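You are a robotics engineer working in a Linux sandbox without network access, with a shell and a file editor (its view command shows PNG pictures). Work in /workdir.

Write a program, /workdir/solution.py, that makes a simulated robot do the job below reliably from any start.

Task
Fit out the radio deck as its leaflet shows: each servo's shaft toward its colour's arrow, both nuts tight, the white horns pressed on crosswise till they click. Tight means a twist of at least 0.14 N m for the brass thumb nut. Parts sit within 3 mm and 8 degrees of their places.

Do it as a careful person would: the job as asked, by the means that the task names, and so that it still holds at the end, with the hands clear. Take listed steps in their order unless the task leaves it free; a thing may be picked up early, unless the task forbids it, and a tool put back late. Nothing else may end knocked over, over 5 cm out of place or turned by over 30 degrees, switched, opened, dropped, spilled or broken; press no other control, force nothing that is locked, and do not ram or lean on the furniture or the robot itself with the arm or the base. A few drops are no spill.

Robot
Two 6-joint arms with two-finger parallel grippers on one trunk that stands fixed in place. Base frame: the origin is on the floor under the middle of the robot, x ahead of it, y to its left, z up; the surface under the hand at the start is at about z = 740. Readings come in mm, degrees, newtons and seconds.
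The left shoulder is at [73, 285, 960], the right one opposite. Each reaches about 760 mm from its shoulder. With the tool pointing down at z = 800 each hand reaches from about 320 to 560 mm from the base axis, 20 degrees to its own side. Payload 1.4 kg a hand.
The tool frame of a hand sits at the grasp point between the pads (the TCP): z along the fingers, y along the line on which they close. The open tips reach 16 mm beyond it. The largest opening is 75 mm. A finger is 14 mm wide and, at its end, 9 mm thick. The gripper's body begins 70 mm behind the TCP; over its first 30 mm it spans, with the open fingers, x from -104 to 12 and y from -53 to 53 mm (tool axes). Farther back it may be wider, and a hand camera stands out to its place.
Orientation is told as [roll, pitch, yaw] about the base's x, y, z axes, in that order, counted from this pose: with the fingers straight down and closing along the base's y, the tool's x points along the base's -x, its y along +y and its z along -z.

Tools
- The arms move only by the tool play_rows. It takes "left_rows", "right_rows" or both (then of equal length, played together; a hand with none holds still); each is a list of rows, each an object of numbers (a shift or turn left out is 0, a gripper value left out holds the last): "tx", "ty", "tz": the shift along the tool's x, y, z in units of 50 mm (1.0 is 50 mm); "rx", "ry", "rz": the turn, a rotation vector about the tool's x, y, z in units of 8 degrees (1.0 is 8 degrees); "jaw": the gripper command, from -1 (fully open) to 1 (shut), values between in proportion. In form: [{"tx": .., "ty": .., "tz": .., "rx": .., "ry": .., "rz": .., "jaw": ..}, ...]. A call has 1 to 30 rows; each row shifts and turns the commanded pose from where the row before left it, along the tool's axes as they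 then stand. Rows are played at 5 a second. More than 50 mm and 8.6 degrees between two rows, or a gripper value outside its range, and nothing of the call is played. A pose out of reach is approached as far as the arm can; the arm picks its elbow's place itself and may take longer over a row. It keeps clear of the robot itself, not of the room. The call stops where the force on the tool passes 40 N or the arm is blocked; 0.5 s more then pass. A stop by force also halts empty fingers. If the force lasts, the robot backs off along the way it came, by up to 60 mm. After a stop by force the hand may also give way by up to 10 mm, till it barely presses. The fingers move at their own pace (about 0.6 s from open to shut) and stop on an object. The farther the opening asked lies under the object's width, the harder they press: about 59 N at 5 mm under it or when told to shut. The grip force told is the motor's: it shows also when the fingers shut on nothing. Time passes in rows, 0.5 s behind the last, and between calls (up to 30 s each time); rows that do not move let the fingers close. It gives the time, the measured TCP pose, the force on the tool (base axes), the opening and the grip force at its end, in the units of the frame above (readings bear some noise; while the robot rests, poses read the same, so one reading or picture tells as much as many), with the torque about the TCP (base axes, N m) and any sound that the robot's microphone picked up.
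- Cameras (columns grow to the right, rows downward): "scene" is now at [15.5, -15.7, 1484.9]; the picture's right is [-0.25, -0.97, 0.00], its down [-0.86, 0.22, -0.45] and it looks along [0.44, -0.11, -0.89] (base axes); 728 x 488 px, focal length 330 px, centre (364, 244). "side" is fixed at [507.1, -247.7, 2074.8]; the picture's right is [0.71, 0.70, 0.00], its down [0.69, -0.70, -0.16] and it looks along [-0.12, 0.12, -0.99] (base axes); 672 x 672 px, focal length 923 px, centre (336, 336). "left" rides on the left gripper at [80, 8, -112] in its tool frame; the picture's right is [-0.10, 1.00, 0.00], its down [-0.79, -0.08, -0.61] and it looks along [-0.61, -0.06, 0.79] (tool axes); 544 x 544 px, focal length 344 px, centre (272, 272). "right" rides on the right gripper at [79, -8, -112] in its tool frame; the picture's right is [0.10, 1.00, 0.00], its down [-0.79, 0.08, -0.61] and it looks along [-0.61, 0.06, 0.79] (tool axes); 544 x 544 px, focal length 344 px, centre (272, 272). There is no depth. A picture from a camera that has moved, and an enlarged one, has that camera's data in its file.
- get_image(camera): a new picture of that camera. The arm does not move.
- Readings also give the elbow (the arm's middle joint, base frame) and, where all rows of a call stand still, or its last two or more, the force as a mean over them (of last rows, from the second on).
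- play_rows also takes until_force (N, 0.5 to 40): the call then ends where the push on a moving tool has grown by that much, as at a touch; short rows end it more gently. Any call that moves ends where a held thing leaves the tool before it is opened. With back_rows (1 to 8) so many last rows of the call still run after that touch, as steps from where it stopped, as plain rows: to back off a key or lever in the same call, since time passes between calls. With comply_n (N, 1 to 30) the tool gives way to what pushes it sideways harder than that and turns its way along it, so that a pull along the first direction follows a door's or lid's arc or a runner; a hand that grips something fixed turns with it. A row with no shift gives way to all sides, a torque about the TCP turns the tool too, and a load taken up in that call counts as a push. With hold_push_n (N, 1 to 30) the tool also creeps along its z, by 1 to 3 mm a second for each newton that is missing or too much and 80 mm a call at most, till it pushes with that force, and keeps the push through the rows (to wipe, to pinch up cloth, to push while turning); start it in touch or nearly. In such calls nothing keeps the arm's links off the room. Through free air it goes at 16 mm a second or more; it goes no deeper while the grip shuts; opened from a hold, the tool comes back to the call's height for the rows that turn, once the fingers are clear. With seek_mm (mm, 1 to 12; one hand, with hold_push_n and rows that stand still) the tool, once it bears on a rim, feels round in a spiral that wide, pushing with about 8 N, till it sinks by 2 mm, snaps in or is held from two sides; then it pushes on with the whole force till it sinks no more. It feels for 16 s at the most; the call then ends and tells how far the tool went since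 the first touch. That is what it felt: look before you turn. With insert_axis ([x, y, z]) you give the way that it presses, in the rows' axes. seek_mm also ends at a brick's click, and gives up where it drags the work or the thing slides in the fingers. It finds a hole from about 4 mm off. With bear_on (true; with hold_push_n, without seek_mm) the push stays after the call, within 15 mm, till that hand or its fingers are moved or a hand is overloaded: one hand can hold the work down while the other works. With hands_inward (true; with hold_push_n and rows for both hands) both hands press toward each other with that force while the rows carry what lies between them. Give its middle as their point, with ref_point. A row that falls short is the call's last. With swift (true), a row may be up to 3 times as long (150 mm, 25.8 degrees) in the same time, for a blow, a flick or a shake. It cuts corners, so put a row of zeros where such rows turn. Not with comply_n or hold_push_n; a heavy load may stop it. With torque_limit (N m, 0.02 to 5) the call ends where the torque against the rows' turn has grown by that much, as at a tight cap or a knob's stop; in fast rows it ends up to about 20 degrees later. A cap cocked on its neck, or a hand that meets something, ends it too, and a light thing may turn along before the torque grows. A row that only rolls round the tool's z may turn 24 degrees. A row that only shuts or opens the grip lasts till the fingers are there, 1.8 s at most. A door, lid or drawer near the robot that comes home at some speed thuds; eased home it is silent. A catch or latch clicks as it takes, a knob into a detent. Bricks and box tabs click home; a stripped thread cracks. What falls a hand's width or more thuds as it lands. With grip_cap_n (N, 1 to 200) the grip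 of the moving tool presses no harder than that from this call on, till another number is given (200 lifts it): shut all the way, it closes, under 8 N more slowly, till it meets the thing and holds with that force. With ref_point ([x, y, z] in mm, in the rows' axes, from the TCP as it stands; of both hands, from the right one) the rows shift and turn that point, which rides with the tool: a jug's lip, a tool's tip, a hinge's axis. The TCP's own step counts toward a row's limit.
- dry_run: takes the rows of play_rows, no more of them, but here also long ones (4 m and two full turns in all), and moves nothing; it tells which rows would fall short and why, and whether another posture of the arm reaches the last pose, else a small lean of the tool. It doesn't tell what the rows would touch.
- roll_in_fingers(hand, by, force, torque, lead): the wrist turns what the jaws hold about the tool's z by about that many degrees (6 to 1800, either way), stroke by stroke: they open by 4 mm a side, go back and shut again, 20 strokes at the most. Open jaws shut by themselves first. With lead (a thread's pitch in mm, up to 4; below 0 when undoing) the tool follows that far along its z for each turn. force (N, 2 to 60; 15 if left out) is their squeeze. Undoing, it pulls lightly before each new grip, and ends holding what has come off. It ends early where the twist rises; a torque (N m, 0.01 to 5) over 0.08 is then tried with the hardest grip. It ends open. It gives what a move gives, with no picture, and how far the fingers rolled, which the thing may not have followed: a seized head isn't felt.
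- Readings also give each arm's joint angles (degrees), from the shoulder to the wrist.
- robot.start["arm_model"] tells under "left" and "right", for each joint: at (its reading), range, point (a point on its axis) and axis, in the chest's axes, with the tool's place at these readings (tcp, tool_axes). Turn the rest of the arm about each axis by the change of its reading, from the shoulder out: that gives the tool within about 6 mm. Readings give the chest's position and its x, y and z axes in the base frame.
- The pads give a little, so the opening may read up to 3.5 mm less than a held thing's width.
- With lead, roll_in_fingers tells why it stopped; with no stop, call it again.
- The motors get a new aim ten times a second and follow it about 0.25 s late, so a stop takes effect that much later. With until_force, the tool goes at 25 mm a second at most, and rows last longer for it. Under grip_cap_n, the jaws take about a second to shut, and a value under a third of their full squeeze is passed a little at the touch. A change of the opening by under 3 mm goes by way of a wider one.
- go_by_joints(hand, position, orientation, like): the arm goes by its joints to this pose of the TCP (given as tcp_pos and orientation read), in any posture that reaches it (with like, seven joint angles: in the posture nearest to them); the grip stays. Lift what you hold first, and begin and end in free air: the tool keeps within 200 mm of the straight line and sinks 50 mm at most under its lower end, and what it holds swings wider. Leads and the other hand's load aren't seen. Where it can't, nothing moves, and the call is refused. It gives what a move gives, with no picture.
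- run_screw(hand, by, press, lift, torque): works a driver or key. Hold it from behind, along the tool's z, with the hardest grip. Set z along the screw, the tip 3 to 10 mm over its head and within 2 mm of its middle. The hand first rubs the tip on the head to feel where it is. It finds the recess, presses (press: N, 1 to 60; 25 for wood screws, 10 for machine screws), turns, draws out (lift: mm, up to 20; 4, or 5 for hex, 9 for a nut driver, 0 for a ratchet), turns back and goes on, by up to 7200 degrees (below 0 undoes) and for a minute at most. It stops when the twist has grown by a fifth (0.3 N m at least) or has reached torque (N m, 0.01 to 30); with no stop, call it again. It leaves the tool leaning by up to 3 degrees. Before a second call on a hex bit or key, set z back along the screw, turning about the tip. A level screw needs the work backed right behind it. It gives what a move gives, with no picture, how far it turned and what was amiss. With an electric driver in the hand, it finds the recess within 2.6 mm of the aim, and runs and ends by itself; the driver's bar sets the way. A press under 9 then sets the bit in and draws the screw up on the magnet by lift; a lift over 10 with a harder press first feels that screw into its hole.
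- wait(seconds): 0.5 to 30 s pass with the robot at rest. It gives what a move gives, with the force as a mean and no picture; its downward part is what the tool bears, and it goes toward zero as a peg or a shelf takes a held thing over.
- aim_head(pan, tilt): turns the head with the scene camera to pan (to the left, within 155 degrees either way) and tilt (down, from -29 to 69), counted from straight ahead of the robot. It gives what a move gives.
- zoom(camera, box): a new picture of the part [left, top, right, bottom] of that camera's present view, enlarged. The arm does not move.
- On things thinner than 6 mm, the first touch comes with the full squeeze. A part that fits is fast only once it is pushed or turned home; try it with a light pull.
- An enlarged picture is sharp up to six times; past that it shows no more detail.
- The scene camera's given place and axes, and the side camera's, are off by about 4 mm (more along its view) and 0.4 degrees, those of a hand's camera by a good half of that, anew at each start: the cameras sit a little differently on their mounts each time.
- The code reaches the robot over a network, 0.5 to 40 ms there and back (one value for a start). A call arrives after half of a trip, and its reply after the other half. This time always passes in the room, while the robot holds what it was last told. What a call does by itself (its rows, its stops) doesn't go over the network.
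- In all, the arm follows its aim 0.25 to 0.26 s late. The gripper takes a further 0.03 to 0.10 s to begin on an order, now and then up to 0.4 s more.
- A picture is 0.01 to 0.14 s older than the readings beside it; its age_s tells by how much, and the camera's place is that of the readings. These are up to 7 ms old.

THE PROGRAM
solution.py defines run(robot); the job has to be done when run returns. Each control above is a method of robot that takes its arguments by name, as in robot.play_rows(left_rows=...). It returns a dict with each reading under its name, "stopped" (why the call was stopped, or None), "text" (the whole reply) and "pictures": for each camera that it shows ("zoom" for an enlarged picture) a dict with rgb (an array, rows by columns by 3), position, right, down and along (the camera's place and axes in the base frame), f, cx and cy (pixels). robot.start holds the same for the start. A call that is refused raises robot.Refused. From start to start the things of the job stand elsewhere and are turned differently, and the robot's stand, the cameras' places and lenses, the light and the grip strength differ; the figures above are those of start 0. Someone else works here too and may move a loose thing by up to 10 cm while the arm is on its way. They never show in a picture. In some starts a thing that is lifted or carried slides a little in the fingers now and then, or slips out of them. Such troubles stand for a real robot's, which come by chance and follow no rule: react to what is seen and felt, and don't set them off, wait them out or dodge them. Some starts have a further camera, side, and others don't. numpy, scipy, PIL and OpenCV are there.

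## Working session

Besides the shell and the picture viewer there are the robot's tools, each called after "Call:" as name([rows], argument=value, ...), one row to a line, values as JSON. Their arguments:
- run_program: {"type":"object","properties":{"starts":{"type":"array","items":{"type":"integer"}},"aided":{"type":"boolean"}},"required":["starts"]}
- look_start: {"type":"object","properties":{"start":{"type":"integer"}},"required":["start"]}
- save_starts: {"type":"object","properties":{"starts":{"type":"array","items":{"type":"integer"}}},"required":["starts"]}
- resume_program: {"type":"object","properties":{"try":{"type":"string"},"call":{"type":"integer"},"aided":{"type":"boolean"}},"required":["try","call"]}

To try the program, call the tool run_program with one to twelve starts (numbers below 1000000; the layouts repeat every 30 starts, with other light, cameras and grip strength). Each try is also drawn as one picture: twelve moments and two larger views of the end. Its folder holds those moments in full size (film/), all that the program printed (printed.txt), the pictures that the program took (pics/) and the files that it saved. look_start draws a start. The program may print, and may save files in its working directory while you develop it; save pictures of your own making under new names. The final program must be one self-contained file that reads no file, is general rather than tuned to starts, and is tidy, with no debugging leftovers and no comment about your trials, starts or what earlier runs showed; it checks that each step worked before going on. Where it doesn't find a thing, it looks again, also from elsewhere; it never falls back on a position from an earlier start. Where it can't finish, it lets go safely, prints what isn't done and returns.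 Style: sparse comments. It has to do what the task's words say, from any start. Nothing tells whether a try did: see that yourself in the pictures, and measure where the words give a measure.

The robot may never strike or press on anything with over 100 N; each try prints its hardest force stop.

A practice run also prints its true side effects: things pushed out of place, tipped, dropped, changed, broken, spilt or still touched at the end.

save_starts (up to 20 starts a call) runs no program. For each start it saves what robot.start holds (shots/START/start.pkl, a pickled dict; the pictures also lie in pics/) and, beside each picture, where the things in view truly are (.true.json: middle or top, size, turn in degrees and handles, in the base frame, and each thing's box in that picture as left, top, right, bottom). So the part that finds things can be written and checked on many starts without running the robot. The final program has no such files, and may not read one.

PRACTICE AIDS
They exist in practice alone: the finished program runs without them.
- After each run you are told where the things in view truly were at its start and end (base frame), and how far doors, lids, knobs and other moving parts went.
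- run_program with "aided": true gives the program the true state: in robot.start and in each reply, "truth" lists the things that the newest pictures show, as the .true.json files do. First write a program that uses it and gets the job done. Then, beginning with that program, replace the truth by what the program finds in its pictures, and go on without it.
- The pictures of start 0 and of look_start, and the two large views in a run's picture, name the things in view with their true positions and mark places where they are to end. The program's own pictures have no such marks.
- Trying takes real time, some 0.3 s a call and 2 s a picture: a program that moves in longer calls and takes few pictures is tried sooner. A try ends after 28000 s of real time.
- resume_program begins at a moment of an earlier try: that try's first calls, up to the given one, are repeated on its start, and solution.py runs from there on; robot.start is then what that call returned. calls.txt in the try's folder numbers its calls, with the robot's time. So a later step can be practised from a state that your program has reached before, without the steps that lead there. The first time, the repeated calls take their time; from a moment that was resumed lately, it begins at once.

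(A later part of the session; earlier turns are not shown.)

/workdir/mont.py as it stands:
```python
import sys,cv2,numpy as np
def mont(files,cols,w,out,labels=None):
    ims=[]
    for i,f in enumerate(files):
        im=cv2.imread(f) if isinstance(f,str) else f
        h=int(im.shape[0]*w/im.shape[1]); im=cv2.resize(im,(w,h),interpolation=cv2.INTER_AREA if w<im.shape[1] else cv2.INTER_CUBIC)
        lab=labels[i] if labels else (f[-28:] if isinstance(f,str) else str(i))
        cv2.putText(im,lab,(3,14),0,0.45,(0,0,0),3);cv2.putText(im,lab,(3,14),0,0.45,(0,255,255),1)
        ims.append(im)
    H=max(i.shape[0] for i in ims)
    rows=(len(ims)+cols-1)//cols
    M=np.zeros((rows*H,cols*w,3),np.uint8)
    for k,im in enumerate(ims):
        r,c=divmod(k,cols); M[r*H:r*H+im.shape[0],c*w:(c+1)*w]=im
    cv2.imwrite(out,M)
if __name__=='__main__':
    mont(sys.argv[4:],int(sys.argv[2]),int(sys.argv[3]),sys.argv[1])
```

Call:
run_program(starts=[2,7,32,62])

```text
start 2: the program ran to its end; ended at 75 s after 88 calls; force stops 0; side effects: none; picture: runs/004_start2/film.png
truly, at the start (base frame, mm): plywood deck middle [325.0, -170.0, 781.0], turned -90.0 degrees; red servo middle [347.0, 59.0, 763.0], turned 114.0 degrees; yellow servo middle [338.0, 126.0, 763.0], turned -152.0 degrees; green servo middle [480.0, -37.0, 763.0], turned 160.0 degrees; blue radio battery middle [515.0, -293.0, 752.0], turned 71.0 degrees; grey receiver middle [323.0, -331.0, 752.0], turned -20.0 degrees; black clamp strap middle [426.0, -360.0, 747.0], turned 169.0 degrees; white servo horn middle [535.0, 92.0, 745.0], turned 16.0 degrees; white servo horn middle [454.0, -200.0, 745.0], turned 43.0 degrees; white servo horn middle [390.0, -20.0, 745.0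], turned 162.0 degrees; brass thumb nut middle [246.0, -346.0, 745.0], turned -125.0 degrees; brass thumb nut middle [446.0, -140.0, 745.0], turned -19.0 degrees; red nose cone middle [350.0, 240.0, 871.0], turned -90.0 degrees; broken black propeller middle [350.0, 250.0, 843.0], turned -90.0 degrees; horn holder middle [540.0, -100.0, 748.0], turned -90.0 degrees; orange propeller middle [515.0, 230.0, 771.0], turned -90.0 degrees
truly, at the end (base frame, mm): plywood deck middle [325.0, -170.0, 781.0], turned -90.0 degrees; red servo middle [347.0, 59.0, 763.0], turned 114.0 degrees; yellow servo middle [338.0, 126.0, 763.0], turned -152.0 degrees; green servo middle [480.0, -37.0, 763.0], turned 160.0 degrees; blue radio battery middle [515.0, -293.0, 752.0], turned 71.0 degrees; grey receiver middle [323.0, -331.0, 752.0], turned -20.0 degrees; black clamp strap middle [426.0, -360.0, 747.0], turned 169.0 degrees; white servo horn middle [535.0, 92.0, 745.0], turned 16.0 degrees; white servo horn middle [454.0, -200.0, 745.0], turned 43.0 degrees; white servo horn middle [390.0, -20.0, 745.0], turned 162.0 degrees; brass thumb nut middle [246.0, -346.0, 745.0], turned -125.0 degrees; brass thumb nut middle [446.0, -140.0, 745.0], turned -19.0 degrees; red nose cone middle [350.0, 240.0, 871.0], turned -90.0 degrees; broken black propeller middle [350.0, 250.0, 843.0], turned -90.0 degrees; orange propeller middle [515.0, 230.0, 771.0], turned -90.0 degrees; propeller holder middle [515.0, 230.0, 759.0], turned -90.0 degrees
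1] [-0.1, -1.3, 0.1]
2 -1 [329.6, -199.4, 901.6] [-0.4  0.6  0.6  0.1  0.1 -0. ] [0.5, -0.1, 0.5]
2 -1 [330.0, -199.0, 900.1] [ 0.   1.   0.1  0.2 -0.1  0. ] [0.0, 0.4, 1.7]
2 -1 [330.0, -199.4, 900.3] [ 0.   0.6  1.3  0.2 -0.1  0. ] [0.0, 0.0, 1.6]
2 -1 [330.2, -199.4, 899.3] [ 0.2  0.6  1.3  0.2 -0.2  0. ] [1.1, 0.6, 0.5]
2 1 [330.1, -199.5, 899.3] [ 0.1  0.5  0.3  0.2 -0.1  0. ] [0.0, 0.4, -0.4]
2 1 [329.9, -199.3, 899.4] [-0.1  0.7 -0.6  0.2 -0.1  0. ] [-0.1, -0.9, -0.1]
time 21.395970106124878
[380, -170, 880] [0, 0, 0] [ 0.7  0.1  0.6  0.3 -0.2  0. ] [19.6, 28.1, 0.0, 92.3, 59.4, 89.8, 19.5] [-4.6, -2.3, -0.7]
[380, -170, 950] [0, 0, 0] [-4.   0.6 -2.4  0.1  0.4  0.1] [19.8, 25.3, 0.0, 81.0, 74.1, 89.8, 19.8] [-1.0, -1.3, -2.6]
[400, -100, 860] [0, 0, 0] [-4.4 -1.7  1.1  0.2  0.2  0.1] [27.5, 38.6, 0.0, 80.0, 61.4, 89.7, 27.4] [-4.1, -2.2, -0.8]
[400, -240, 860] [0, 0, 0] [-1.  -0.1 -3.8  0.1  0.2 -0.2] [8.8, 30.3, 0.0, 94.7, 55.2, 89.9, 9.0] [5.3, 0.9, 0.2]
[340, -110, 860] [0, 0, 90] [-0.1 -1.1 -0.5  0.1 -0.  -0.3] [39.7, 25.2, 0.0, 101.7, 53.1, 89.9, -50.0] [1.3, 0.1, -0.2]
[340, -230, 860] [0, 0, -70] [-1.2  1.3 -0.5 -0.3  0.1  0.5] [6.0, 11.7, 0.0, 120.1, 48.3, 90.2, 75.5] [-2.1, -0.8, -0.4]
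[340, -120, 920] [0, 0, 45] [-0.4 -1.7  0.9  0.1 -0.  -0.5] [33.9, 23.5, 0.0, 89.5, 66.9, 89.8, -10.6] [-3.6, -2.9, -0.2]
[340, -220, 920] [0, 0, -45] [ 1.4 -0.9 -1.1 -0.1  0.1  0.3] [8.8, 11.4, 0.0, 106.1, 62.7, 90.1, 53.6] [1.3, -0.2, 0.9]
[460, -170, 900] [0, 25, 0] [-46.1 -20.3   7.3  -3.7  -9.5 -17.5] [11.5, 46.8, 0.0, 59.8, 87.6, 84.6, 28.8] [-6.1, -0.9, -0.9]
[300, -170, 900] [0, -20, 0] [-38.2  26.9 -20.3  -3.7  -9.  -17. ] [47.3, -5.5, 0.0, 133.6, 40.2, 117.3, 61.2] [1.5, 1.1, 0.3]
[380, -170, 900] [20, 0, 0] [-44.3   3.   -6.8  -3.7  -9.4 -17.4] [16.0, 2.5, 0.0, 123.7, 35.8, 80.4, 33.3] [-3.3, 0.0, -1.2]
[380, -170, 900] [-20, 0, 0] [-43.3   2.9  -5.4  -3.5  -9.5 -17. ] [31.1, 25.8, 0.0, 94.3, 70.7, 111.7, 52.0] [-0.8, -1.5, -0.7]
[520, -170, 950] [0, 0, 0] [-56.8 -35.   18.3  -3.8  -9.6 -17.2] [13.0, 34.8, 0.0, 60.7, 77.0, 97.0, 29.8] [6.2, 1.6, 3.3]
[380, -20, 950] [0, 0, 50] [ -7.4   1.6  -9.3  -3.2  -9.4 -17.4] [44.5, 43.0, 0.0, 54.1, 79.8, 99.4, 11.7] [-3.1, -3.9, -2.6]
[380, -300, 950] [0, 0, -40] [-86.5  14.3  -2.3  -3.9  -9.6 -16.7] [-1.7, -11.1, 0.0, 121.1, 60.9, 95.0, 54.7] [1.8, 0.0, 1.8]
[380, -170, 880] [0, 0, 0] [-40.7  -0.8  -2.7  -3.4  -9.1 -17.7] [23.7, 13.6, 0.0, 112.1, 48.4, 97.8, 41.0] [-1.5, -1.2, -0.6]
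time 28.443990230560303

start 7: the program ran to its end; ended at 77 s after 88 calls; force stops 0; side effects: none; picture: runs/004_start7/film.png
truly, at the start (base frame, mm): plywood deck middle [325.0, -170.0, 781.0], turned -90.0 degrees; red servo middle [477.0, -144.0, 763.0], turned -179.0 degrees; yellow servo middle [464.0, 67.0, 763.0], turned -122.0 degrees; green servo middle [454.0, -17.0, 763.0], turned -77.0 degrees; blue radio battery middle [233.0, -366.0, 752.0], turned -77.0 degrees; grey receiver middle [306.0, -381.0, 752.0], turned 49.0 degrees; black clamp strap middle [494.0, -253.0, 747.0], turned -44.0 degrees; white servo horn middle [475.0, -386.0, 745.0], turned -83.0 degrees; white servo horn middle [405.0, 131.0, 745.0], turned 89.0 degrees; white servo horn middle [471.0, -337.0, 745.0], turned 159.0 degrees; brass thumb nut middle [231.0, -270.0, 745.0], turned 13.0 degrees; brass thumb nut middle [397.0, -347.0, 745.0], turned 40.0 degrees; red nose cone middle [350.0, 240.0, 871.0], turned -90.0 degrees; broken black propeller middle [350.0, 250.0, 843.0], turned -90.0 degrees; horn holder middle [540.0, -100.0, 748.0], turned -90.0 degrees; orange propeller middle [515.0, 230.0, 771.0], turned -90.0 degrees
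truly, at the end (base frame, mm): plywood deck middle [325.0, -170.0, 781.0], turned -90.0 degrees; red servo middle [477.0, -144.0, 763.0], turned -179.0 degrees; yellow servo middle [464.0, 67.0, 763.0], turned -122.0 degrees; green servo middle [454.0, -17.0, 763.0], turned -77.0 degrees; blue radio battery middle [233.0, -366.0, 752.0], turned -77.0 degrees; grey receiver middle [306.0, -381.0, 752.0], turned 49.0 degrees; black clamp strap middle [494.0, -253.0, 747.0], turned -44.0 degrees; white servo horn middle [475.0, -386.0, 745.0], turned -83.0 degrees; white servo horn middle [405.0, 131.0, 745.0], turned 89.0 degrees; white servo horn middle [471.0, -337.0, 745.0], turned 159.0 degrees; brass thumb nut middle [231.0, -270.0, 745.0], turned 13.0 degrees; brass thumb nut middle [397.0, -347.0, 745.0], turned 40.0 degrees; red nose cone middle [350.0, 240.0, 871.0], turned -90.0 degrees; broken black propeller middle [350.0, 250.0, 843.0], turned -90.0 degrees; orange propeller middle [515.0, 230.0, 771.0], turned -90.0 degrees; propeller holder middle [515.0, 230.0, 759.0], turned -90.0 degrees
0.1] [0.0, 0.7, 1.5]
2 -1 [330.5, -199.3, 901.4] [ 0.5  0.7  0.4  0.2  0.3 -0.1] [1.5, -0.3, 0.1]
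2 -1 [330.7, -199.9, 900.8] [ 0.7  0.1  0.8  0.2  0.3 -0.2] [0.5, 0.0, 1.5]
2 -1 [330.4, -199.5, 900.7] [ 0.4  0.5  1.7  0.2  0.3 -0.1] [0.0, -0.3, -0.2]
2 -1 [330.2, -199.4, 899.8] [ 0.2  0.6  1.8  0.2  0.2 -0.1] [1.0, 1.1, -0.1]
2 1 [330.1, -199.4, 899.9] [ 0.1  0.6  0.9  0.2  0.3 -0.1] [0.3, 0.2, 0.3]
2 1 [329.8, -199.5, 900.0] [-0.2  0.5  0.   0.2  0.3 -0.1] [-0.1, -0.5, 0.0]
time 23.041688203811646
[380, -170, 880] [0, 0, 0] [-3.3  0.3  0.6  0.2  0.2 -0.1] [19.7, 27.7, 0.0, 92.9, 59.6, 89.7, 19.9] [-4.3, -2.0, -0.2]
[380, -170, 950] [0, 0, 0] [-1.5  0.5 -2.7  0.   0.7 -0.1] [19.7, 26.0, 0.0, 80.1, 74.5, 89.7, 19.8] [-3.3, -2.4, -1.3]
[400, -100, 860] [0, 0, 0] [-0.2  0.   2.8  0.1  0.4 -0.1] [27.4, 39.8, 0.0, 77.7, 62.8, 89.7, 27.5] [0.5, -0.1, 1.5]
[400, -240, 860] [0, 0, 0] [ 0.9  1.5 -0.6  0.1  0.5 -0.2] [9.0, 30.8, 0.0, 93.2, 56.4, 89.8, 9.2] [2.8, 0.5, 0.6]
[340, -110, 860] [0, 0, 90] [ 0.6 -1.2 -1.6 -0.1  0.4 -0.3] [39.6, 25.6, 0.0, 101.3, 53.4, 89.8, -50.1] [1.2, -0.1, 1.2]
[340, -230, 860] [0, 0, -70] [ 0.6  0.  -0.9  0.   0.2  0.2] [5.5, 12.2, 0.0, 119.6, 48.4, 89.9, 75.3] [2.2, 2.0, 0.2]
[340, -120, 920] [0, 0, 45] [-0.1 -0.4  0.3  0.1 -0.2 -0.3] [34.1, 23.6, 0.0, 89.6, 66.6, 90.1, -10.6] [-2.2, -1.9, -0.3]
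[340, -220, 920] [0, 0, -45] [ 1.2 -0.2 -1.3 -0.1  0.3  0.5] [8.9, 11.5, 0.0, 106.0, 62.9, 90.1, 53.5] [0.7, 0.3, -0.4]
[460, -170, 900] [0, 25, 0] [-47.3 -21.5   8.3  -4.  -10.  -17.8] [11.5, 45.9, 0.0, 60.9, 87.0, 84.9, 29.3] [-1.5, -0.9, -0.6]
[300, -170, 900] [0, -20, 0] [-38.5  26.3 -20.7  -3.7  -9.4 -17.4] [47.5, -5.5, 0.0, 133.9, 40.1, 117.7, 61.8] [2.5, 1.8, 0.7]
[380, -170, 900] [20, 0, 0] [-44.9   3.6  -7.8  -3.7  -9.8 -17.3] [16.3, 2.3, 0.0, 124.3, 35.2, 80.7, 33.4] [-3.3, -1.1, -1.2]
[380, -170, 900] [-20, 0, 0] [-44.2   3.2  -6.   -3.7  -9.5 -17.5] [31.1, 25.9, 0.0, 94.3, 70.8, 111.6, 52.6] [-3.2, -2.8, -0.2]
[520, -170, 950] [0, 0, 0] [-58.6 -32.5  17.9  -4.1  -9.5 -17.4] [13.6, 34.8, 0.0, 60.8, 77.1, 97.3, 30.5] [-5.8, -2.3, -3.6]
[380, -20, 950] [0, 0, 50] [ -5.6   1.3 -13.   -3.6  -9.3 -17.7] [44.4, 43.7, 0.0, 53.7, 79.9, 99.5, 11.9] [-4.9, -5.9, -2.2]
[380, -300, 950] [0, 0, -40] [-88.7  13.4  -2.3  -3.9  -9.7 -17.2] [-2.0, -11.7, 0.0, 121.6, 60.9, 95.0, 54.9] [-0.1, 0.2, 0.7]
[380, -170, 880] [0, 0, 0] [-39.7   1.5  -6.6  -3.9  -9.4 -17.7] [24.2, 14.4, 0.0, 112.2, 47.7, 98.3, 41.5] [-1.1, -0.6, 0.8]
time 28.586174726486206

start 32: the program ran to its end; ended at 76 s after 88 calls; force stops 0; side effects: none; picture: runs/004_start32/film.png
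truly, at the start (base frame, mm): plywood deck middle [325.0, -170.0, 781.0], turned -90.0 degrees; red servo middle [347.0, 59.0, 763.0], turned 114.0 degrees; yellow servo middle [338.0, 126.0, 763.0], turned -152.0 degrees; green servo middle [480.0, -37.0, 763.0], turned 160.0 degrees; blue radio battery middle [515.0, -293.0, 752.0], turned 71.0 degrees; grey receiver middle [323.0, -331.0, 752.0], turned -20.0 degrees; black clamp strap middle [426.0, -360.0, 747.0], turned 169.0 degrees; white servo horn middle [535.0, 92.0, 745.0], turned 16.0 degrees; white servo horn middle [454.0, -200.0, 745.0], turned 43.0 degrees; white servo horn middle [390.0, -20.0, 745.0], turned 162.0 degrees; brass thumb nut middle [246.0, -346.0, 745.0], turned -125.0 degrees; brass thumb nut middle [446.0, -140.0, 745.0], turned -19.0 degrees; red nose cone middle [350.0, 240.0, 871.0], turned -90.0 degrees; broken black propeller middle [350.0, 250.0, 843.0], turned -90.0 degrees; horn holder middle [540.0, -100.0, 748.0], turned -90.0 degrees; orange propeller middle [515.0, 230.0, 771.0], turned -90.0 degrees
truly, at the end (base frame, mm): plywood deck middle [325.0, -170.0, 781.0], turned -90.0 degrees; red servo middle [347.0, 59.0, 763.0], turned 114.0 degrees; yellow servo middle [338.0, 126.0, 763.0], turned -152.0 degrees; green servo middle [480.0, -37.0, 763.0], turned 160.0 degrees; blue radio battery middle [515.0, -293.0, 752.0], turned 71.0 degrees; grey receiver middle [323.0, -331.0, 752.0], turned -20.0 degrees; black clamp strap middle [426.0, -360.0, 747.0], turned 169.0 degrees; white servo horn middle [535.0, 92.0, 745.0], turned 16.0 degrees; white servo horn middle [454.0, -200.0, 745.0], turned 43.0 degrees; white servo horn middle [390.0, -20.0, 745.0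], turned 162.0 degrees; brass thumb nut middle [246.0, -346.0, 745.0], turned -125.0 degrees; brass thumb nut middle [446.0, -140.0, 745.0], turned -19.0 degrees; red nose cone middle [350.0, 240.0, 871.0], turned -90.0 degrees; broken black propeller middle [350.0, 250.0, 843.0], turned -90.0 degrees; orange propeller middle [515.0, 230.0, 771.0], turned -90.0 degrees; propeller holder middle [515.0, 230.0, 759.0], turned -90.0 degrees
  0. ] [-2.9, 0.4, -0.1]
2 -1 [329.3, -199.2, 902.2] [-0.7  0.8  1.2  0.2  0.   0. ] [1.1, 0.4, 0.7]
2 -1 [329.8, -198.9, 901.4] [-0.2  1.1  1.4  0.2 -0.1  0.1] [-0.7, 0.2, -0.2]
2 -1 [329.2, -198.7, 899.9] [-0.8  1.3  0.9  0.2 -0.1  0.1] [0.6, 0.1, 0.2]
2 -1 [329.7, -198.8, 899.7] [-0.3  1.2  1.7  0.2 -0.3  0.1] [0.4, -0.2, 0.0]
2 1 [329.5, -198.4, 899.8] [-0.5  1.6  0.8  0.3 -0.3  0.2] [2.2, 0.2, 0.4]
2 1 [329.4, -199.1, 899.8] [-0.6  0.9 -0.2  0.2 -0.2  0.1] [0.0, -0.7, 0.3]
time 21.65033197402954
[380, -170, 880] [0, 0, 0] [ 0.1 -2.2 -1.6  0.3 -0.2  0.1] [19.3, 27.9, 0.0, 93.0, 58.8, 89.8, 19.2] [-5.0, -1.8, -0.3]
[380, -170, 950] [0, 0, 0] [-2.1 -3.2 -2.7 -0.   0.4  0.1] [19.3, 25.4, 0.0, 81.0, 74.1, 89.8, 19.2] [-3.2, -2.0, -2.7]
[400, -100, 860] [0, 0, 0] [-0.1 -0.3  1.6  0.2  0.1  0.1] [27.4, 39.5, 0.0, 78.4, 62.0, 89.8, 27.3] [-0.7, 0.2, 0.4]
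[400, -240, 860] [0, 0, 0] [ 0.4  1.   0.   0.   0.3 -0.1] [9.0, 30.4, 0.0, 93.6, 56.2, 89.9, 9.1] [0.0, 0.2, -0.2]
[340, -110, 860] [0, 0, 90] [ 0.5 -1.5 -0.4 -0.1  0.2 -0.4] [39.6, 25.4, 0.0, 101.3, 53.4, 90.0, -50.0] [3.8, 3.1, -0.9]
[340, -230, 860] [0, 0, -70] [ 1.3  0.9 -1.2 -0.2  0.2  0.5] [5.8, 12.3, 0.0, 119.5, 48.4, 90.2, 75.3] [2.9, 0.8, -1.3]
[340, -120, 920] [0, 0, 45] [-0.4  0.2 -1.5  0.3 -0.3 -0.5] [34.1, 23.6, 0.0, 89.9, 66.1, 89.9, -10.4] [-1.9, -1.8, -0.1]
[340, -220, 920] [0, 0, -45] [ 0.8  0.8 -2.2 -0.1  0.2  0.5] [9.1, 11.4, 0.0, 106.3, 62.5, 90.0, 53.6] [4.6, 0.3, 0.5]
[460, -170, 900] [0, 25, 0] [-46.5 -22.4   6.7  -4.   -9.5 -17.3] [11.4, 46.9, 0.0, 59.8, 87.7, 84.9, 28.6] [-2.6, -0.7, -1.0]
[300, -170, 900] [0, -20, 0] [-35.2  25.5 -20.5  -3.6  -9.3 -17.1] [46.8, -5.4, 0.0, 133.8, 39.6, 117.4, 60.6] [1.0, 3.2, -0.1]
[380, -170, 900] [20, 0, 0] [-41.1   4.1  -6.6  -3.7  -9.4 -17.3] [16.1, 3.3, 0.0, 122.9, 36.0, 80.4, 33.2] [-3.1, 0.3, -0.7]
[380, -170, 900] [-20, 0, 0] [-42.6   2.9  -5.8  -3.5  -9.1 -16.9] [31.0, 26.1, 0.0, 93.9, 70.8, 111.5, 51.7] [-3.7, -2.5, -1.2]
[520, -170, 950] [0, 0, 0] [-59.9 -32.1  18.8  -4.   -9.6 -17.1] [13.6, 34.3, 0.0, 61.4, 76.9, 97.2, 30.2] [-6.2, -1.3, -2.9]
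[380, -20, 950] [0, 0, 50] [ -3.9   3.7 -10.7  -3.3  -9.1 -17.2] [44.4, 44.5, 0.0, 51.9, 80.7, 99.2, 11.4] [-3.8, -5.3, -2.9]
[380, -300, 950] [0, 0, -40] [-88.   17.3  -0.9  -4.1  -9.3 -16.6] [-0.9, -11.3, 0.0, 120.9, 61.6, 95.1, 55.3] [3.3, 0.4, 1.3]
[380, -170, 880] [0, 0, 0] [-39.6   4.8  -6.8  -3.4  -9.1 -17.4] [24.5, 14.6, 0.0, 111.9, 47.7, 97.8, 41.5] [-4.4, -3.2, -0.6]
time 28.9747314453125

start 62: the program ran to its end; ended at 76 s after 88 calls; force stops 0; side effects: none; picture: runs/004_start62/film.png
truly, at the start (base frame, mm): plywood deck middle [325.0, -170.0, 781.0], turned -90.0 degrees; red servo middle [347.0, 59.0, 763.0], turned 114.0 degrees; yellow servo middle [338.0, 126.0, 763.0], turned -152.0 degrees; green servo middle [480.0, -37.0, 763.0], turned 160.0 degrees; blue radio battery middle [515.0, -293.0, 752.0], turned 71.0 degrees; grey receiver middle [323.0, -331.0, 752.0], turned -20.0 degrees; black clamp strap middle [426.0, -360.0, 747.0], turned 169.0 degrees; white servo horn middle [535.0, 92.0, 745.0], turned 16.0 degrees; white servo horn middle [454.0, -200.0, 745.0], turned 43.0 degrees; white servo horn middle [390.0, -20.0, 745.0], turned 162.0 degrees; brass thumb nut middle [246.0, -346.0, 745.0], turned -125.0 degrees; brass thumb nut middle [446.0, -140.0, 745.0], turned -19.0 degrees; red nose cone middle [350.0, 240.0, 871.0], turned -90.0 degrees; broken black propeller middle [350.0, 250.0, 843.0], turned -90.0 degrees; horn holder middle [540.0, -100.0, 748.0], turned -90.0 degrees; orange propeller middle [515.0, 230.0, 771.0], turned -90.0 degrees
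truly, at the end (base frame, mm): plywood deck middle [325.0, -170.0, 781.0], turned -90.0 degrees; red servo middle [347.0, 59.0, 763.0], turned 114.0 degrees; yellow servo middle [338.0, 126.0, 763.0], turned -152.0 degrees; green servo middle [480.0, -37.0, 763.0], turned 160.0 degrees; blue radio battery middle [515.0, -293.0, 752.0], turned 71.0 degrees; grey receiver middle [323.0, -331.0, 752.0], turned -20.0 degrees; black clamp strap middle [426.0, -360.0, 747.0], turned 169.0 degrees; white servo horn middle [535.0, 92.0, 745.0], turned 16.0 degrees; white servo horn middle [454.0, -200.0, 745.0], turned 43.0 degrees; white servo horn middle [390.0, -20.0, 745.0], turned 162.0 degrees; brass thumb nut middle [246.0, -346.0, 745.0], turned -125.0 degrees; brass thumb nut middle [446.0, -140.0, 745.0], turned -19.0 degrees; red nose cone middle [350.0, 240.0, 871.0], turned -90.0 degrees; broken black propeller middle [350.0, 250.0, 843.0], turned -90.0 degrees; orange propeller middle [515.0, 230.0, 771.0], turned -90.0 degrees; propeller holder middle [515.0, 230.0, 759.0], turned -90.0 degrees
  0.   0.2  0.4 -0. ] [-0.3, -0.3, 0.3]
2 -1 [330.1, -198.8, 901.1] [0.1 1.2 0.1 0.2 0.3 0.1] [2.8, -0.3, 1.2]
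2 -1 [330.1, -199.2, 901.0] [0.1 0.8 1.  0.2 0.4 0.1] [0.2, 0.1, -0.1]
2 -1 [330.6, -199.2, 899.7] [ 0.6  0.8  0.7  0.3  0.1 -0. ] [0.7, 0.7, 0.7]
2 -1 [330.5, -199.2, 899.7] [ 0.5  0.8  1.7  0.3  0.2 -0. ] [0.3, 0.3, 0.8]
2 1 [330.5, -199.2, 899.7] [ 0.5  0.8  0.7  0.3  0.2 -0. ] [1.0, 1.0, 0.6]
2 1 [330.0, -198.7, 899.8] [ 0.   1.3 -0.2  0.2  0.2  0.1] [0.6, -0.3, 0.9]
time 21.49069118499756
[380, -170, 880] [0, 0, 0] [ 0.3 -0.6  2.1  0.3  0.   0. ] [19.4, 28.0, 0.0, 92.0, 59.8, 89.7, 19.4] [-4.3, -1.5, -0.9]
[380, -170, 950] [0, 0, 0] [ 1.1 -1.1 -0.6  0.1  0.6 -0. ] [19.3, 26.4, 0.0, 79.0, 75.1, 89.7, 19.3] [-1.4, 0.4, -1.5]
[400, -100, 860] [0, 0, 0] [-0.4 -4.   2.   0.2  0.4  0.1] [26.9, 39.4, 0.0, 78.5, 62.4, 89.6, 26.9] [-0.1, -0.9, -0.3]
[400, -240, 860] [0, 0, 0] [-0.7  0.9  0.   0.1  0.5 -0.1] [8.9, 30.4, 0.0, 93.8, 56.3, 89.8, 9.0] [0.9, 0.1, 1.3]
[340, -110, 860] [0, 0, 90] [ 0.8 -0.7 -0.1 -0.2  0.4 -0.4] [39.6, 25.7, 0.0, 100.9, 53.8, 89.9, -50.0] [1.6, 0.6, -0.9]
[340, -230, 860] [0, 0, -70] [-0.3  0.6 -0.9  0.1  0.   0.2] [5.6, 11.8, 0.0, 120.1, 48.1, 89.9, 75.4] [2.0, 1.1, 0.1]
[340, -120, 920] [0, 0, 45] [ 0.2 -0.8  1.   0.4 -0.4 -0.6] [33.9, 23.4, 0.0, 89.6, 66.5, 89.9, -10.5] [0.1, -0.1, -0.1]
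[340, -220, 920] [0, 0, -45] [ 1.1  1.7 -0.6 -0.1  0.4  0.5] [9.3, 11.7, 0.0, 105.6, 63.2, 90.1, 53.8] [1.0, 0.4, 0.2]
[460, -170, 900] [0, 25, 0] [-47.2 -21.4   7.   -3.8  -9.5 -17.4] [11.4, 46.5, 0.0, 60.4, 87.4, 84.7, 28.8] [-1.0, 0.1, 0.4]
[300, -170, 900] [0, -20, 0] [-37.7  26.6 -18.   -3.4  -9.1 -16.8] [47.1, -6.0, 0.0, 133.6, 40.3, 117.1, 60.7] [2.1, 2.9, -0.2]
[380, -170, 900] [20, 0, 0] [-43.8   3.6  -5.8  -3.9  -9.3 -17.2] [16.2, 2.8, 0.0, 123.1, 36.4, 80.6, 33.2] [-3.7, -0.5, -1.3]
[380, -170, 900] [-20, 0, 0] [-43.4   2.   -5.1  -3.3  -9.  -17.1] [30.8, 25.9, 0.0, 94.1, 70.8, 111.3, 51.7] [-2.4, -3.1, -0.5]
[520, -170, 950] [0, 0, 0] [-58.7 -33.1  18.7  -3.6  -9.6 -17. ] [13.3, 34.4, 0.0, 61.4, 76.7, 96.8, 29.9] [-5.9, -1.9, -3.1]
[380, -20, 950] [0, 0, 50] [ -5.2  -1.5 -10.2  -3.4  -9.2 -17.5] [44.0, 43.0, 0.0, 54.2, 79.8, 99.3, 11.3] [-5.4, -5.0, -1.9]
[380, -300, 950] [0, 0, -40] [-86.6  12.9  -0.5  -3.9  -9.2 -16.4] [-2.1, -10.8, 0.0, 120.5, 61.6, 94.8, 54.0] [1.8, 1.5, 0.9]
[380, -170, 880] [0, 0, 0] [-40.7   3.1  -4.4  -3.6  -9.2 -17.2] [24.5, 14.1, 0.0, 112.0, 48.2, 98.1, 41.3] [-2.7, -1.2, -0.1]
time 28.52943181991577
```

```bash
cd /workdir; ls runs runs/*start2; cat runs/004_start2/printed.txt
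```

```text
runs:
003_start2
004_start2
004_start32
004_start62
004_start7

runs/003_start2:
calls.txt
film
film.png
pics
printed.txt
solution.py

runs/004_start2:
calls.txt
film
film.png
log.pkl
pics
printed.txt
solution.py
[-1.7  0.1 -1.7  0.8 -0.5  0.1]
[ 1.4 -0.1  2.5  0.2  0.1 -0. ]
zero [ 1.4 -0.1  2.6  0.2  0.1 -0. ] [-1.0, 0.2, -0.2]
zero [ 1.4 -0.1  2.6  0.2  0.1 -0. ] [-0.9, -0.2, -0.6]
zero [ 1.4 -0.1  2.6  0.2  0.1 -0. ] [-0.7, -0.1, 0.0]
0 1 [331.6, -200.0, 902.6] [0.6 0.  2.6 0.2 0.  0. ] [-0.8, 0.3, 0.2]
0 1 [331.9, -200.2, 901.6] [-0.1 -0.2  1.6  0.2  0.1 -0. ] [0.3, -0.3, 0.0]
0 1 [331.9, -200.2, 901.6] [-1.1 -0.2  1.6  0.2  0.1 -0. ] [-0.5, -0.2, -0.4]
0 1 [333.2, -199.7, 900.7] [-0.8  0.3  0.7  0.2  0.2 -0. ] [-1.3, 0.0, 0.1]
0 1 [333.8, -200.6, 900.4] [-1.2 -0.6  0.4  0.2  0.1 -0.1] [-0.8, -0.5, -0.2]
0 1 [333.7, -200.2, 900.4] [-2.3 -0.2  0.4  0.2  0.1 -0.1] [-1.1, -0.2, 0.3]
0 -1 [333.8, -200.2, 900.5] [-1.2 -0.2  0.5  0.2  0.1 -0.1] [0.0, -0.1, -0.1]
0 -1 [333.7, -199.7, 900.3] [-0.3  0.3  0.3  0.2  0.1 -0. ] [1.4, 0.7, 0.4]
0 -1 [332.9, -199.8, 900.1] [-0.1  0.2  0.1  0.2  0.2 -0.1] [0.9, -0.1, 0.5]
0 -1 [332.2, -200.1, 899.5] [ 0.2 -0.1 -0.5  0.1  0.3 -0. ] [1.6, 0.8, 0.7]
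0 -1 [331.1, -200.1, 898.6] [ 0.1 -0.1 -1.4  0.1  0.3 -0. ] [2.2, -0.1, 0.5]
0 -1 [329.6, -200.5, 899.0] [-0.4 -0.5 -1.   0.1  0.3 -0. ] [2.2, -0.2, -0.4]
0 -1 [329.2, -199.7, 899.1] [ 0.2  0.3 -0.9  0.1  0.3 -0. ] [1.8, -0.4, 0.9]
0 -1 [328.3, -200.1, 899.4] [ 0.3 -0.1 -0.6  0.1  0.3 -0. ] [2.2, -0.8, -0.3]
0 1 [328.3, -200.1, 899.4] [-0.7 -0.1 -0.6  0.1  0.3 -0. ] [1.8, 0.1, 1.4]
0 1 [328.9, -200.3, 899.3] [-1.1 -0.3 -0.7  0.2  0.2 -0. ] [0.0, -0.5, -0.5]
1 1 [328.5, -199.5, 899.1] [-1.5 -0.5 -0.9  0.1  0.2 -0. ] [-0.1, -0.4, -0.3]
1 1 [328.8, -199.4, 898.9] [-1.2 -1.4 -1.1  0.2  0.1 -0. ] [0.5, -0.6, -0.4]
1 1 [329.0, -198.1, 899.7] [-1.  -1.1 -0.3  0.2  0.1  0.1] [-0.4, -0.8, 0.0]
1 1 [329.7, -197.9, 899.9] [-0.3 -1.9 -0.1  0.2 -0.1 -0.1] [2.1, 0.9, -0.3]
1 1 [329.0, -195.8, 899.8] [-1.  -0.8 -0.2  0.2  0.   0.1] [-0.9, -0.3, -0.5]
1 1 [328.9, -195.0, 899.8] [-1.1 -1.  -0.2  0.2  0.   0.1] [-0.5, -0.4, -1.2]
1 -1 [329.1, -195.4, 899.8] [-0.9 -0.4 -0.2  0.2  0.   0. ] [0.9, -0.4, -0.4]
1 -1 [329.0, -195.7, 900.0] [-1.   0.3  0.   0.2  0.   0. ] [-0.5, -0.3, -0.6]
1 -1 [329.1, -196.1, 899.9] [-0.9  0.9 -0.1  0.2  0.   0. ] [0.1, -0.1, 0.6]
1 -1 [329.3, -196.5, 899.9] [-0.7  1.5 -0.1  0.2 -0.  -0.1] [0.0, 0.4, -0.5]
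1 -1 [329.5, -196.9, 899.7] [-0.5  2.1 -0.3  0.2 -0.  -0.1] [-1.0, -0.2, 0.2]
1 -1 [330.1, -198.8, 900.0] [ 0.1  1.2  0.   0.2 -0.  -0.1] [0.3, 1.1, -0.3]
1 -1 [330.5, -199.8, 899.9] [ 0.5  1.2 -0.1  0.2 -0.  -0.1] [0.5, -0.5, 0.4]
1 -1 [330.6, -200.3, 900.0] [ 0.6  1.7  0.   0.2 -0.  -0.1] [0.0, -0.3, 0.8]
1 1 [330.5, -199.9, 899.9] [ 0.5  1.1 -0.1  0.2 -0.  -0.1] [1.1, 0.3, 0.2]
1 1 [330.3, -199.4, 899.9] [ 0.3  0.6 -0.1  0.2  0.   0. ] [0.4, 0.5, 0.6]
2 1 [329.1, -199.4, 900.2] [-0.9  0.6 -0.8  0.1  0.2 -0. ] [1.0, 0.0, -0.2]
2 1 [329.0, -199.6, 900.3] [-1.   0.4 -1.7  0.1  0.3 -0. ] [-3.3, -1.2, -0.7]
2 1 [328.7, -199.1, 901.4] [-1.3  0.9 -1.6  0.1  0.2  0.1] [1.5, 0.2, -1.4]
2 1 [329.0, -199.6, 901.3] [-1.   0.4 -2.7  0.1  0.2 -0. ] [0.1, -0.1, -0.7]
2 1 [329.0, -199.7, 902.5] [-1.   0.3 -2.5  0.1  0.4 -0. ] [0.1, 0.7, -1.1]
2 1 [328.8, -200.7, 903.0] [-1.2 -0.7 -3.   0.1  0.4 -0.1] [1.1, 0.3, -0.9]
2 -1 [328.8, -200.3, 902.9] [-1.2 -0.3 -2.1  0.1  0.4 -0.1] [0.3, -0.8, -0.2]
2 -1 [328.9, -200.2, 902.8] [-1.1 -0.2 -1.2  0.1  0.4 -0.1] [0.9, -0.6, -0.4]
2 -1 [329.1, -199.9, 902.6] [-0.9  0.1 -0.4  0.1  0.3 -0. ] [-0.7, -0.6, 0.3]
2 -1 [329.6, -199.4, 902.4] [-0.4  0.6  0.4  0.1  0.2  0.1] [-0.1, -1.3, 0.1]
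2 -1 [329.6, -199.4, 901.6] [-0.4  0.6  0.6  0.1  0.1 -0. ] [0.5, -0.1, 0.5]
2 -1 [330.0, -199.0, 900.1] [ 0.   1.   0.1  0.2 -0.1  0. ] [0.0, 0.4, 1.7]
2 -1 [330.0, -199.4, 900.3] [ 0.   0.6  1.3  0.2 -0.1  0. ] [0.0, 0.0, 1.6]
2 -1 [330.2, -199.4, 899.3] [ 0.2  0.6  1.3  0.2 -0.2  0. ] [1.1, 0.6, 0.5]
2 1 [330.1, -199.5, 899.3] [ 0.1  0.5  0.3  0.2 -0.1  0. ] [0.0, 0.4, -0.4]
2 1 [329.9, -199.3, 899.4] [-0.1  0.7 -0.6  0.2 -0.1  0. ] [-0.1, -0.9, -0.1]
time 21.395970106124878
[380, -170, 880] [0, 0, 0] [ 0.7  0.1  0.6  0.3 -0.2  0. ] [19.6, 28.1, 0.0, 92.3, 59.4, 89.8, 19.5] [-4.6, -2.3, -0.7]
[380, -170, 950] [0, 0, 0] [-4.   0.6 -2.4  0.1  0.4  0.1] [19.8, 25.3, 0.0, 81.0, 74.1, 89.8, 19.8] [-1.0, -1.3, -2.6]
[400, -100, 860] [0, 0, 0] [-4.4 -1.7  1.1  0.2  0.2  0.1] [27.5, 38.6, 0.0, 80.0, 61.4, 89.7, 27.4] [-4.1, -2.2, -0.8]
[400, -240, 860] [0, 0, 0] [-1.  -0.1 -3.8  0.1  0.2 -0.2] [8.8, 30.3, 0.0, 94.7, 55.2, 89.9, 9.0] [5.3, 0.9, 0.2]
[340, -110, 860] [0, 0, 90] [-0.1 -1.1 -0.5  0.1 -0.  -0.3] [39.7, 25.2, 0.0, 101.7, 53.1, 89.9, -50.0] [1.3, 0.1, -0.2]
[340, -230, 860] [0, 0, -70] [-1.2  1.3 -0.5 -0.3  0.1  0.5] [6.0, 11.7, 0.0, 120.1, 48.3, 90.2, 75.5] [-2.1, -0.8, -0.4]
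[340, -120, 920] [0, 0, 45] [-0.4 -1.7  0.9  0.1 -0.  -0.5] [33.9, 23.5, 0.0, 89.5, 66.9, 89.8, -10.6] [-3.6, -2.9, -0.2]
[340, -220, 920] [0, 0, -45] [ 1.4 -0.9 -1.1 -0.1  0.1  0.3] [8.8, 11.4, 0.0, 106.1, 62.7, 90.1, 53.6] [1.3, -0.2, 0.9]
[460, -170, 900] [0, 25, 0] [-46.1 -20.3   7.3  -3.7  -9.5 -17.5] [11.5, 46.8, 0.0, 59.8, 87.6, 84.6, 28.8] [-6.1, -0.9, -0.9]
[300, -170, 900] [0, -20, 0] [-38.2  26.9 -20.3  -3.7  -9.  -17. ] [47.3, -5.5, 0.0, 133.6, 40.2, 117.3, 61.2] [1.5, 1.1, 0.3]
[380, -170, 900] [20, 0, 0] [-44.3   3.   -6.8  -3.7  -9.4 -17.4] [16.0, 2.5, 0.0, 123.7, 35.8, 80.4, 33.3] [-3.3, 0.0, -1.2]
[380, -170, 900] [-20, 0, 0] [-43.3   2.9  -5.4  -3.5  -9.5 -17. ] [31.1, 25.8, 0.0, 94.3, 70.7, 111.7, 52.0] [-0.8, -1.5, -0.7]
[520, -170, 950] [0, 0, 0] [-56.8 -35.   18.3  -3.8  -9.6 -17.2] [13.0, 34.8, 0.0, 60.7, 77.0, 97.0, 29.8] [6.2, 1.6, 3.3]
[380, -20, 950] [0, 0, 50] [ -7.4   1.6  -9.3  -3.2  -9.4 -17.4] [44.5, 43.0, 0.0, 54.1, 79.8, 99.4, 11.7] [-3.1, -3.9, -2.6]
[380, -300, 950] [0, 0, -40] [-86.5  14.3  -2.3  -3.9  -9.6 -16.7] [-1.7, -11.1, 0.0, 121.1, 60.9, 95.0, 54.7] [1.8, 0.0, 1.8]
[380, -170, 880] [0, 0, 0] [-40.7  -0.8  -2.7  -3.4  -9.1 -17.7] [23.7, 13.6, 0.0, 112.1, 48.4, 97.8, 41.0] [-1.5, -1.2, -0.6]
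time 28.443990230560303
```

```bash
cd /workdir
cd runs/004_start2/pics; ls; python3 /workdir/mont.py /workdir/tmp/m1.png 3 640 0*zoom.png $(ls 0*right.png | sed -n '2p;4p;6p;7p')
```

```text
000_left.json
000_left.png
000_right.json
000_right.png
000_scene.json
000_scene.png
000_side.json
000_side.png
063_right.json
063_right.png
065_right.json
065_right.png
067_right.json
067_right.png
069_right.json
069_right.png
072_right.json
072_right.png
074_right.json
074_right.png
077_right.json
077_right.png
079_right.json
079_right.png
081_right.json
081_right.png
084_right.json
084_right.png
086_right.json
086_right.png
088_right.json
088_right.png
090_right.json
090_right.png
093_right.json
093_right.png
095_right.json
095_right.png
097_right.json
097_right.png
100_zoom.json
100_zoom.png
101_zoom.json
101_zoom.png[ WARN:0@0.012] global loadsave.cpp:275 findDecoder imread_('0*zoom.png'): can't open/read file: check file path/integrity
Traceback (most recent call last):
  File "/workdir/mont.py", line 17, in <module>
    mont(sys.argv[4:],int(sys.argv[2]),int(sys.argv[3]),sys.argv[1])
    ~~~~^^^^^^^^^^^^^^^^^^^^^^^^^^^^^^^^^^^^^^^^^^^^^^^^^^^^^^^^^^^^
  File "/workdir/mont.py", line 6, in mont
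    h=int(im.shape[0]*w/im.shape[1]); im=cv2.resize(im,(w,h),interpolation=cv2.INTER_AREA if w<im.shape[1] else cv2.INTER_CUBIC)
          ^^^^^^^^
AttributeError: 'NoneType' object has no attribute 'shape'
```

View /workdir/tmp/m1.png

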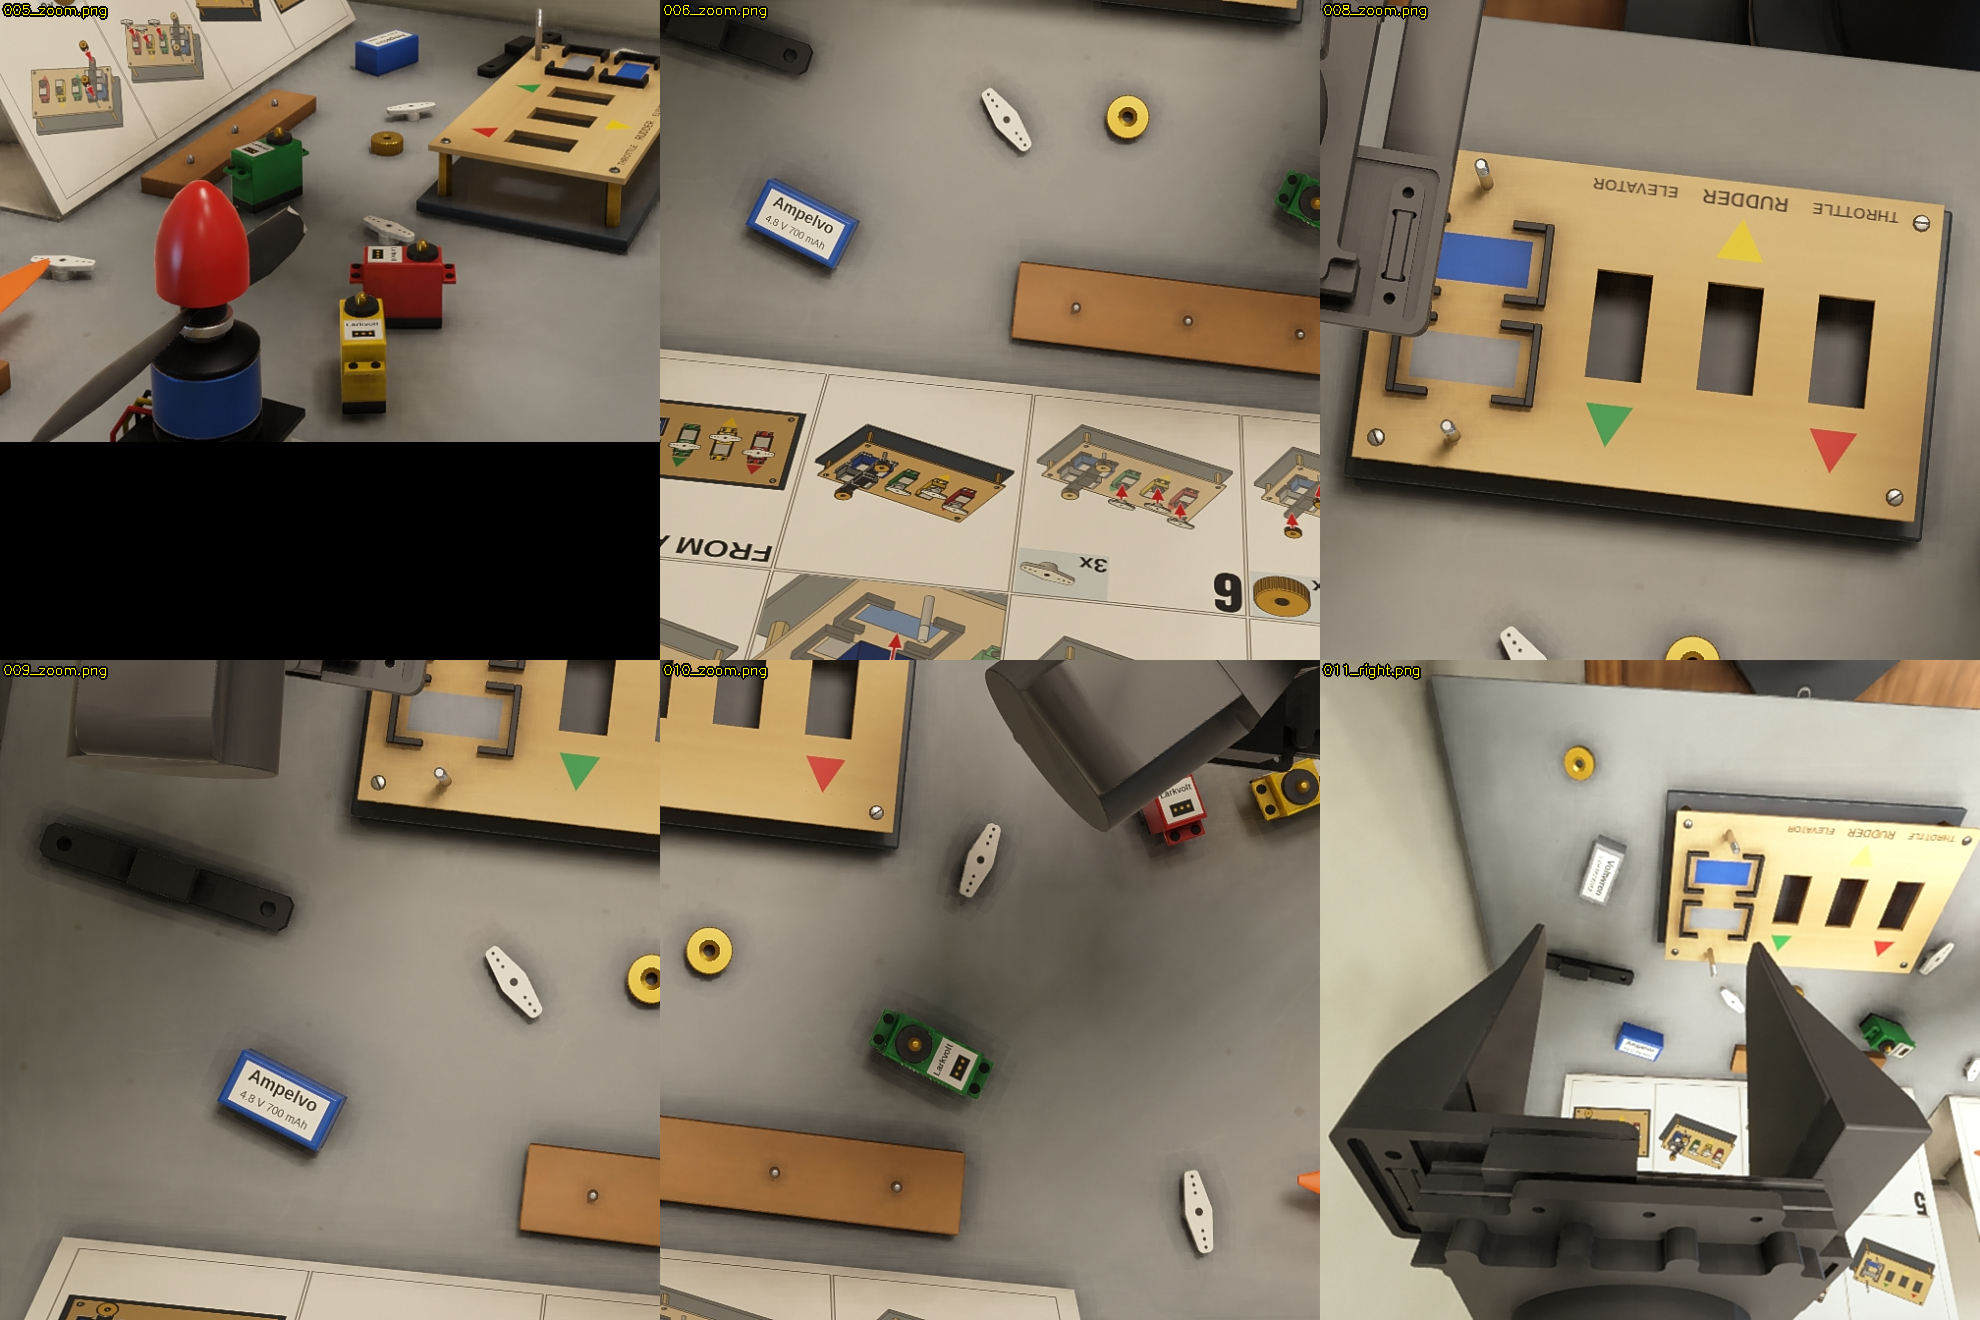

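```bash
cd /workdir/runs/004_start2/pics; python3 /workdir/mont.py /workdir/tmp/m1.png 3 600 100_zoom.png 101_zoom.png 063_right.png 069_right.png 072_right.png 074_right.png
```

```text
(no output)
```

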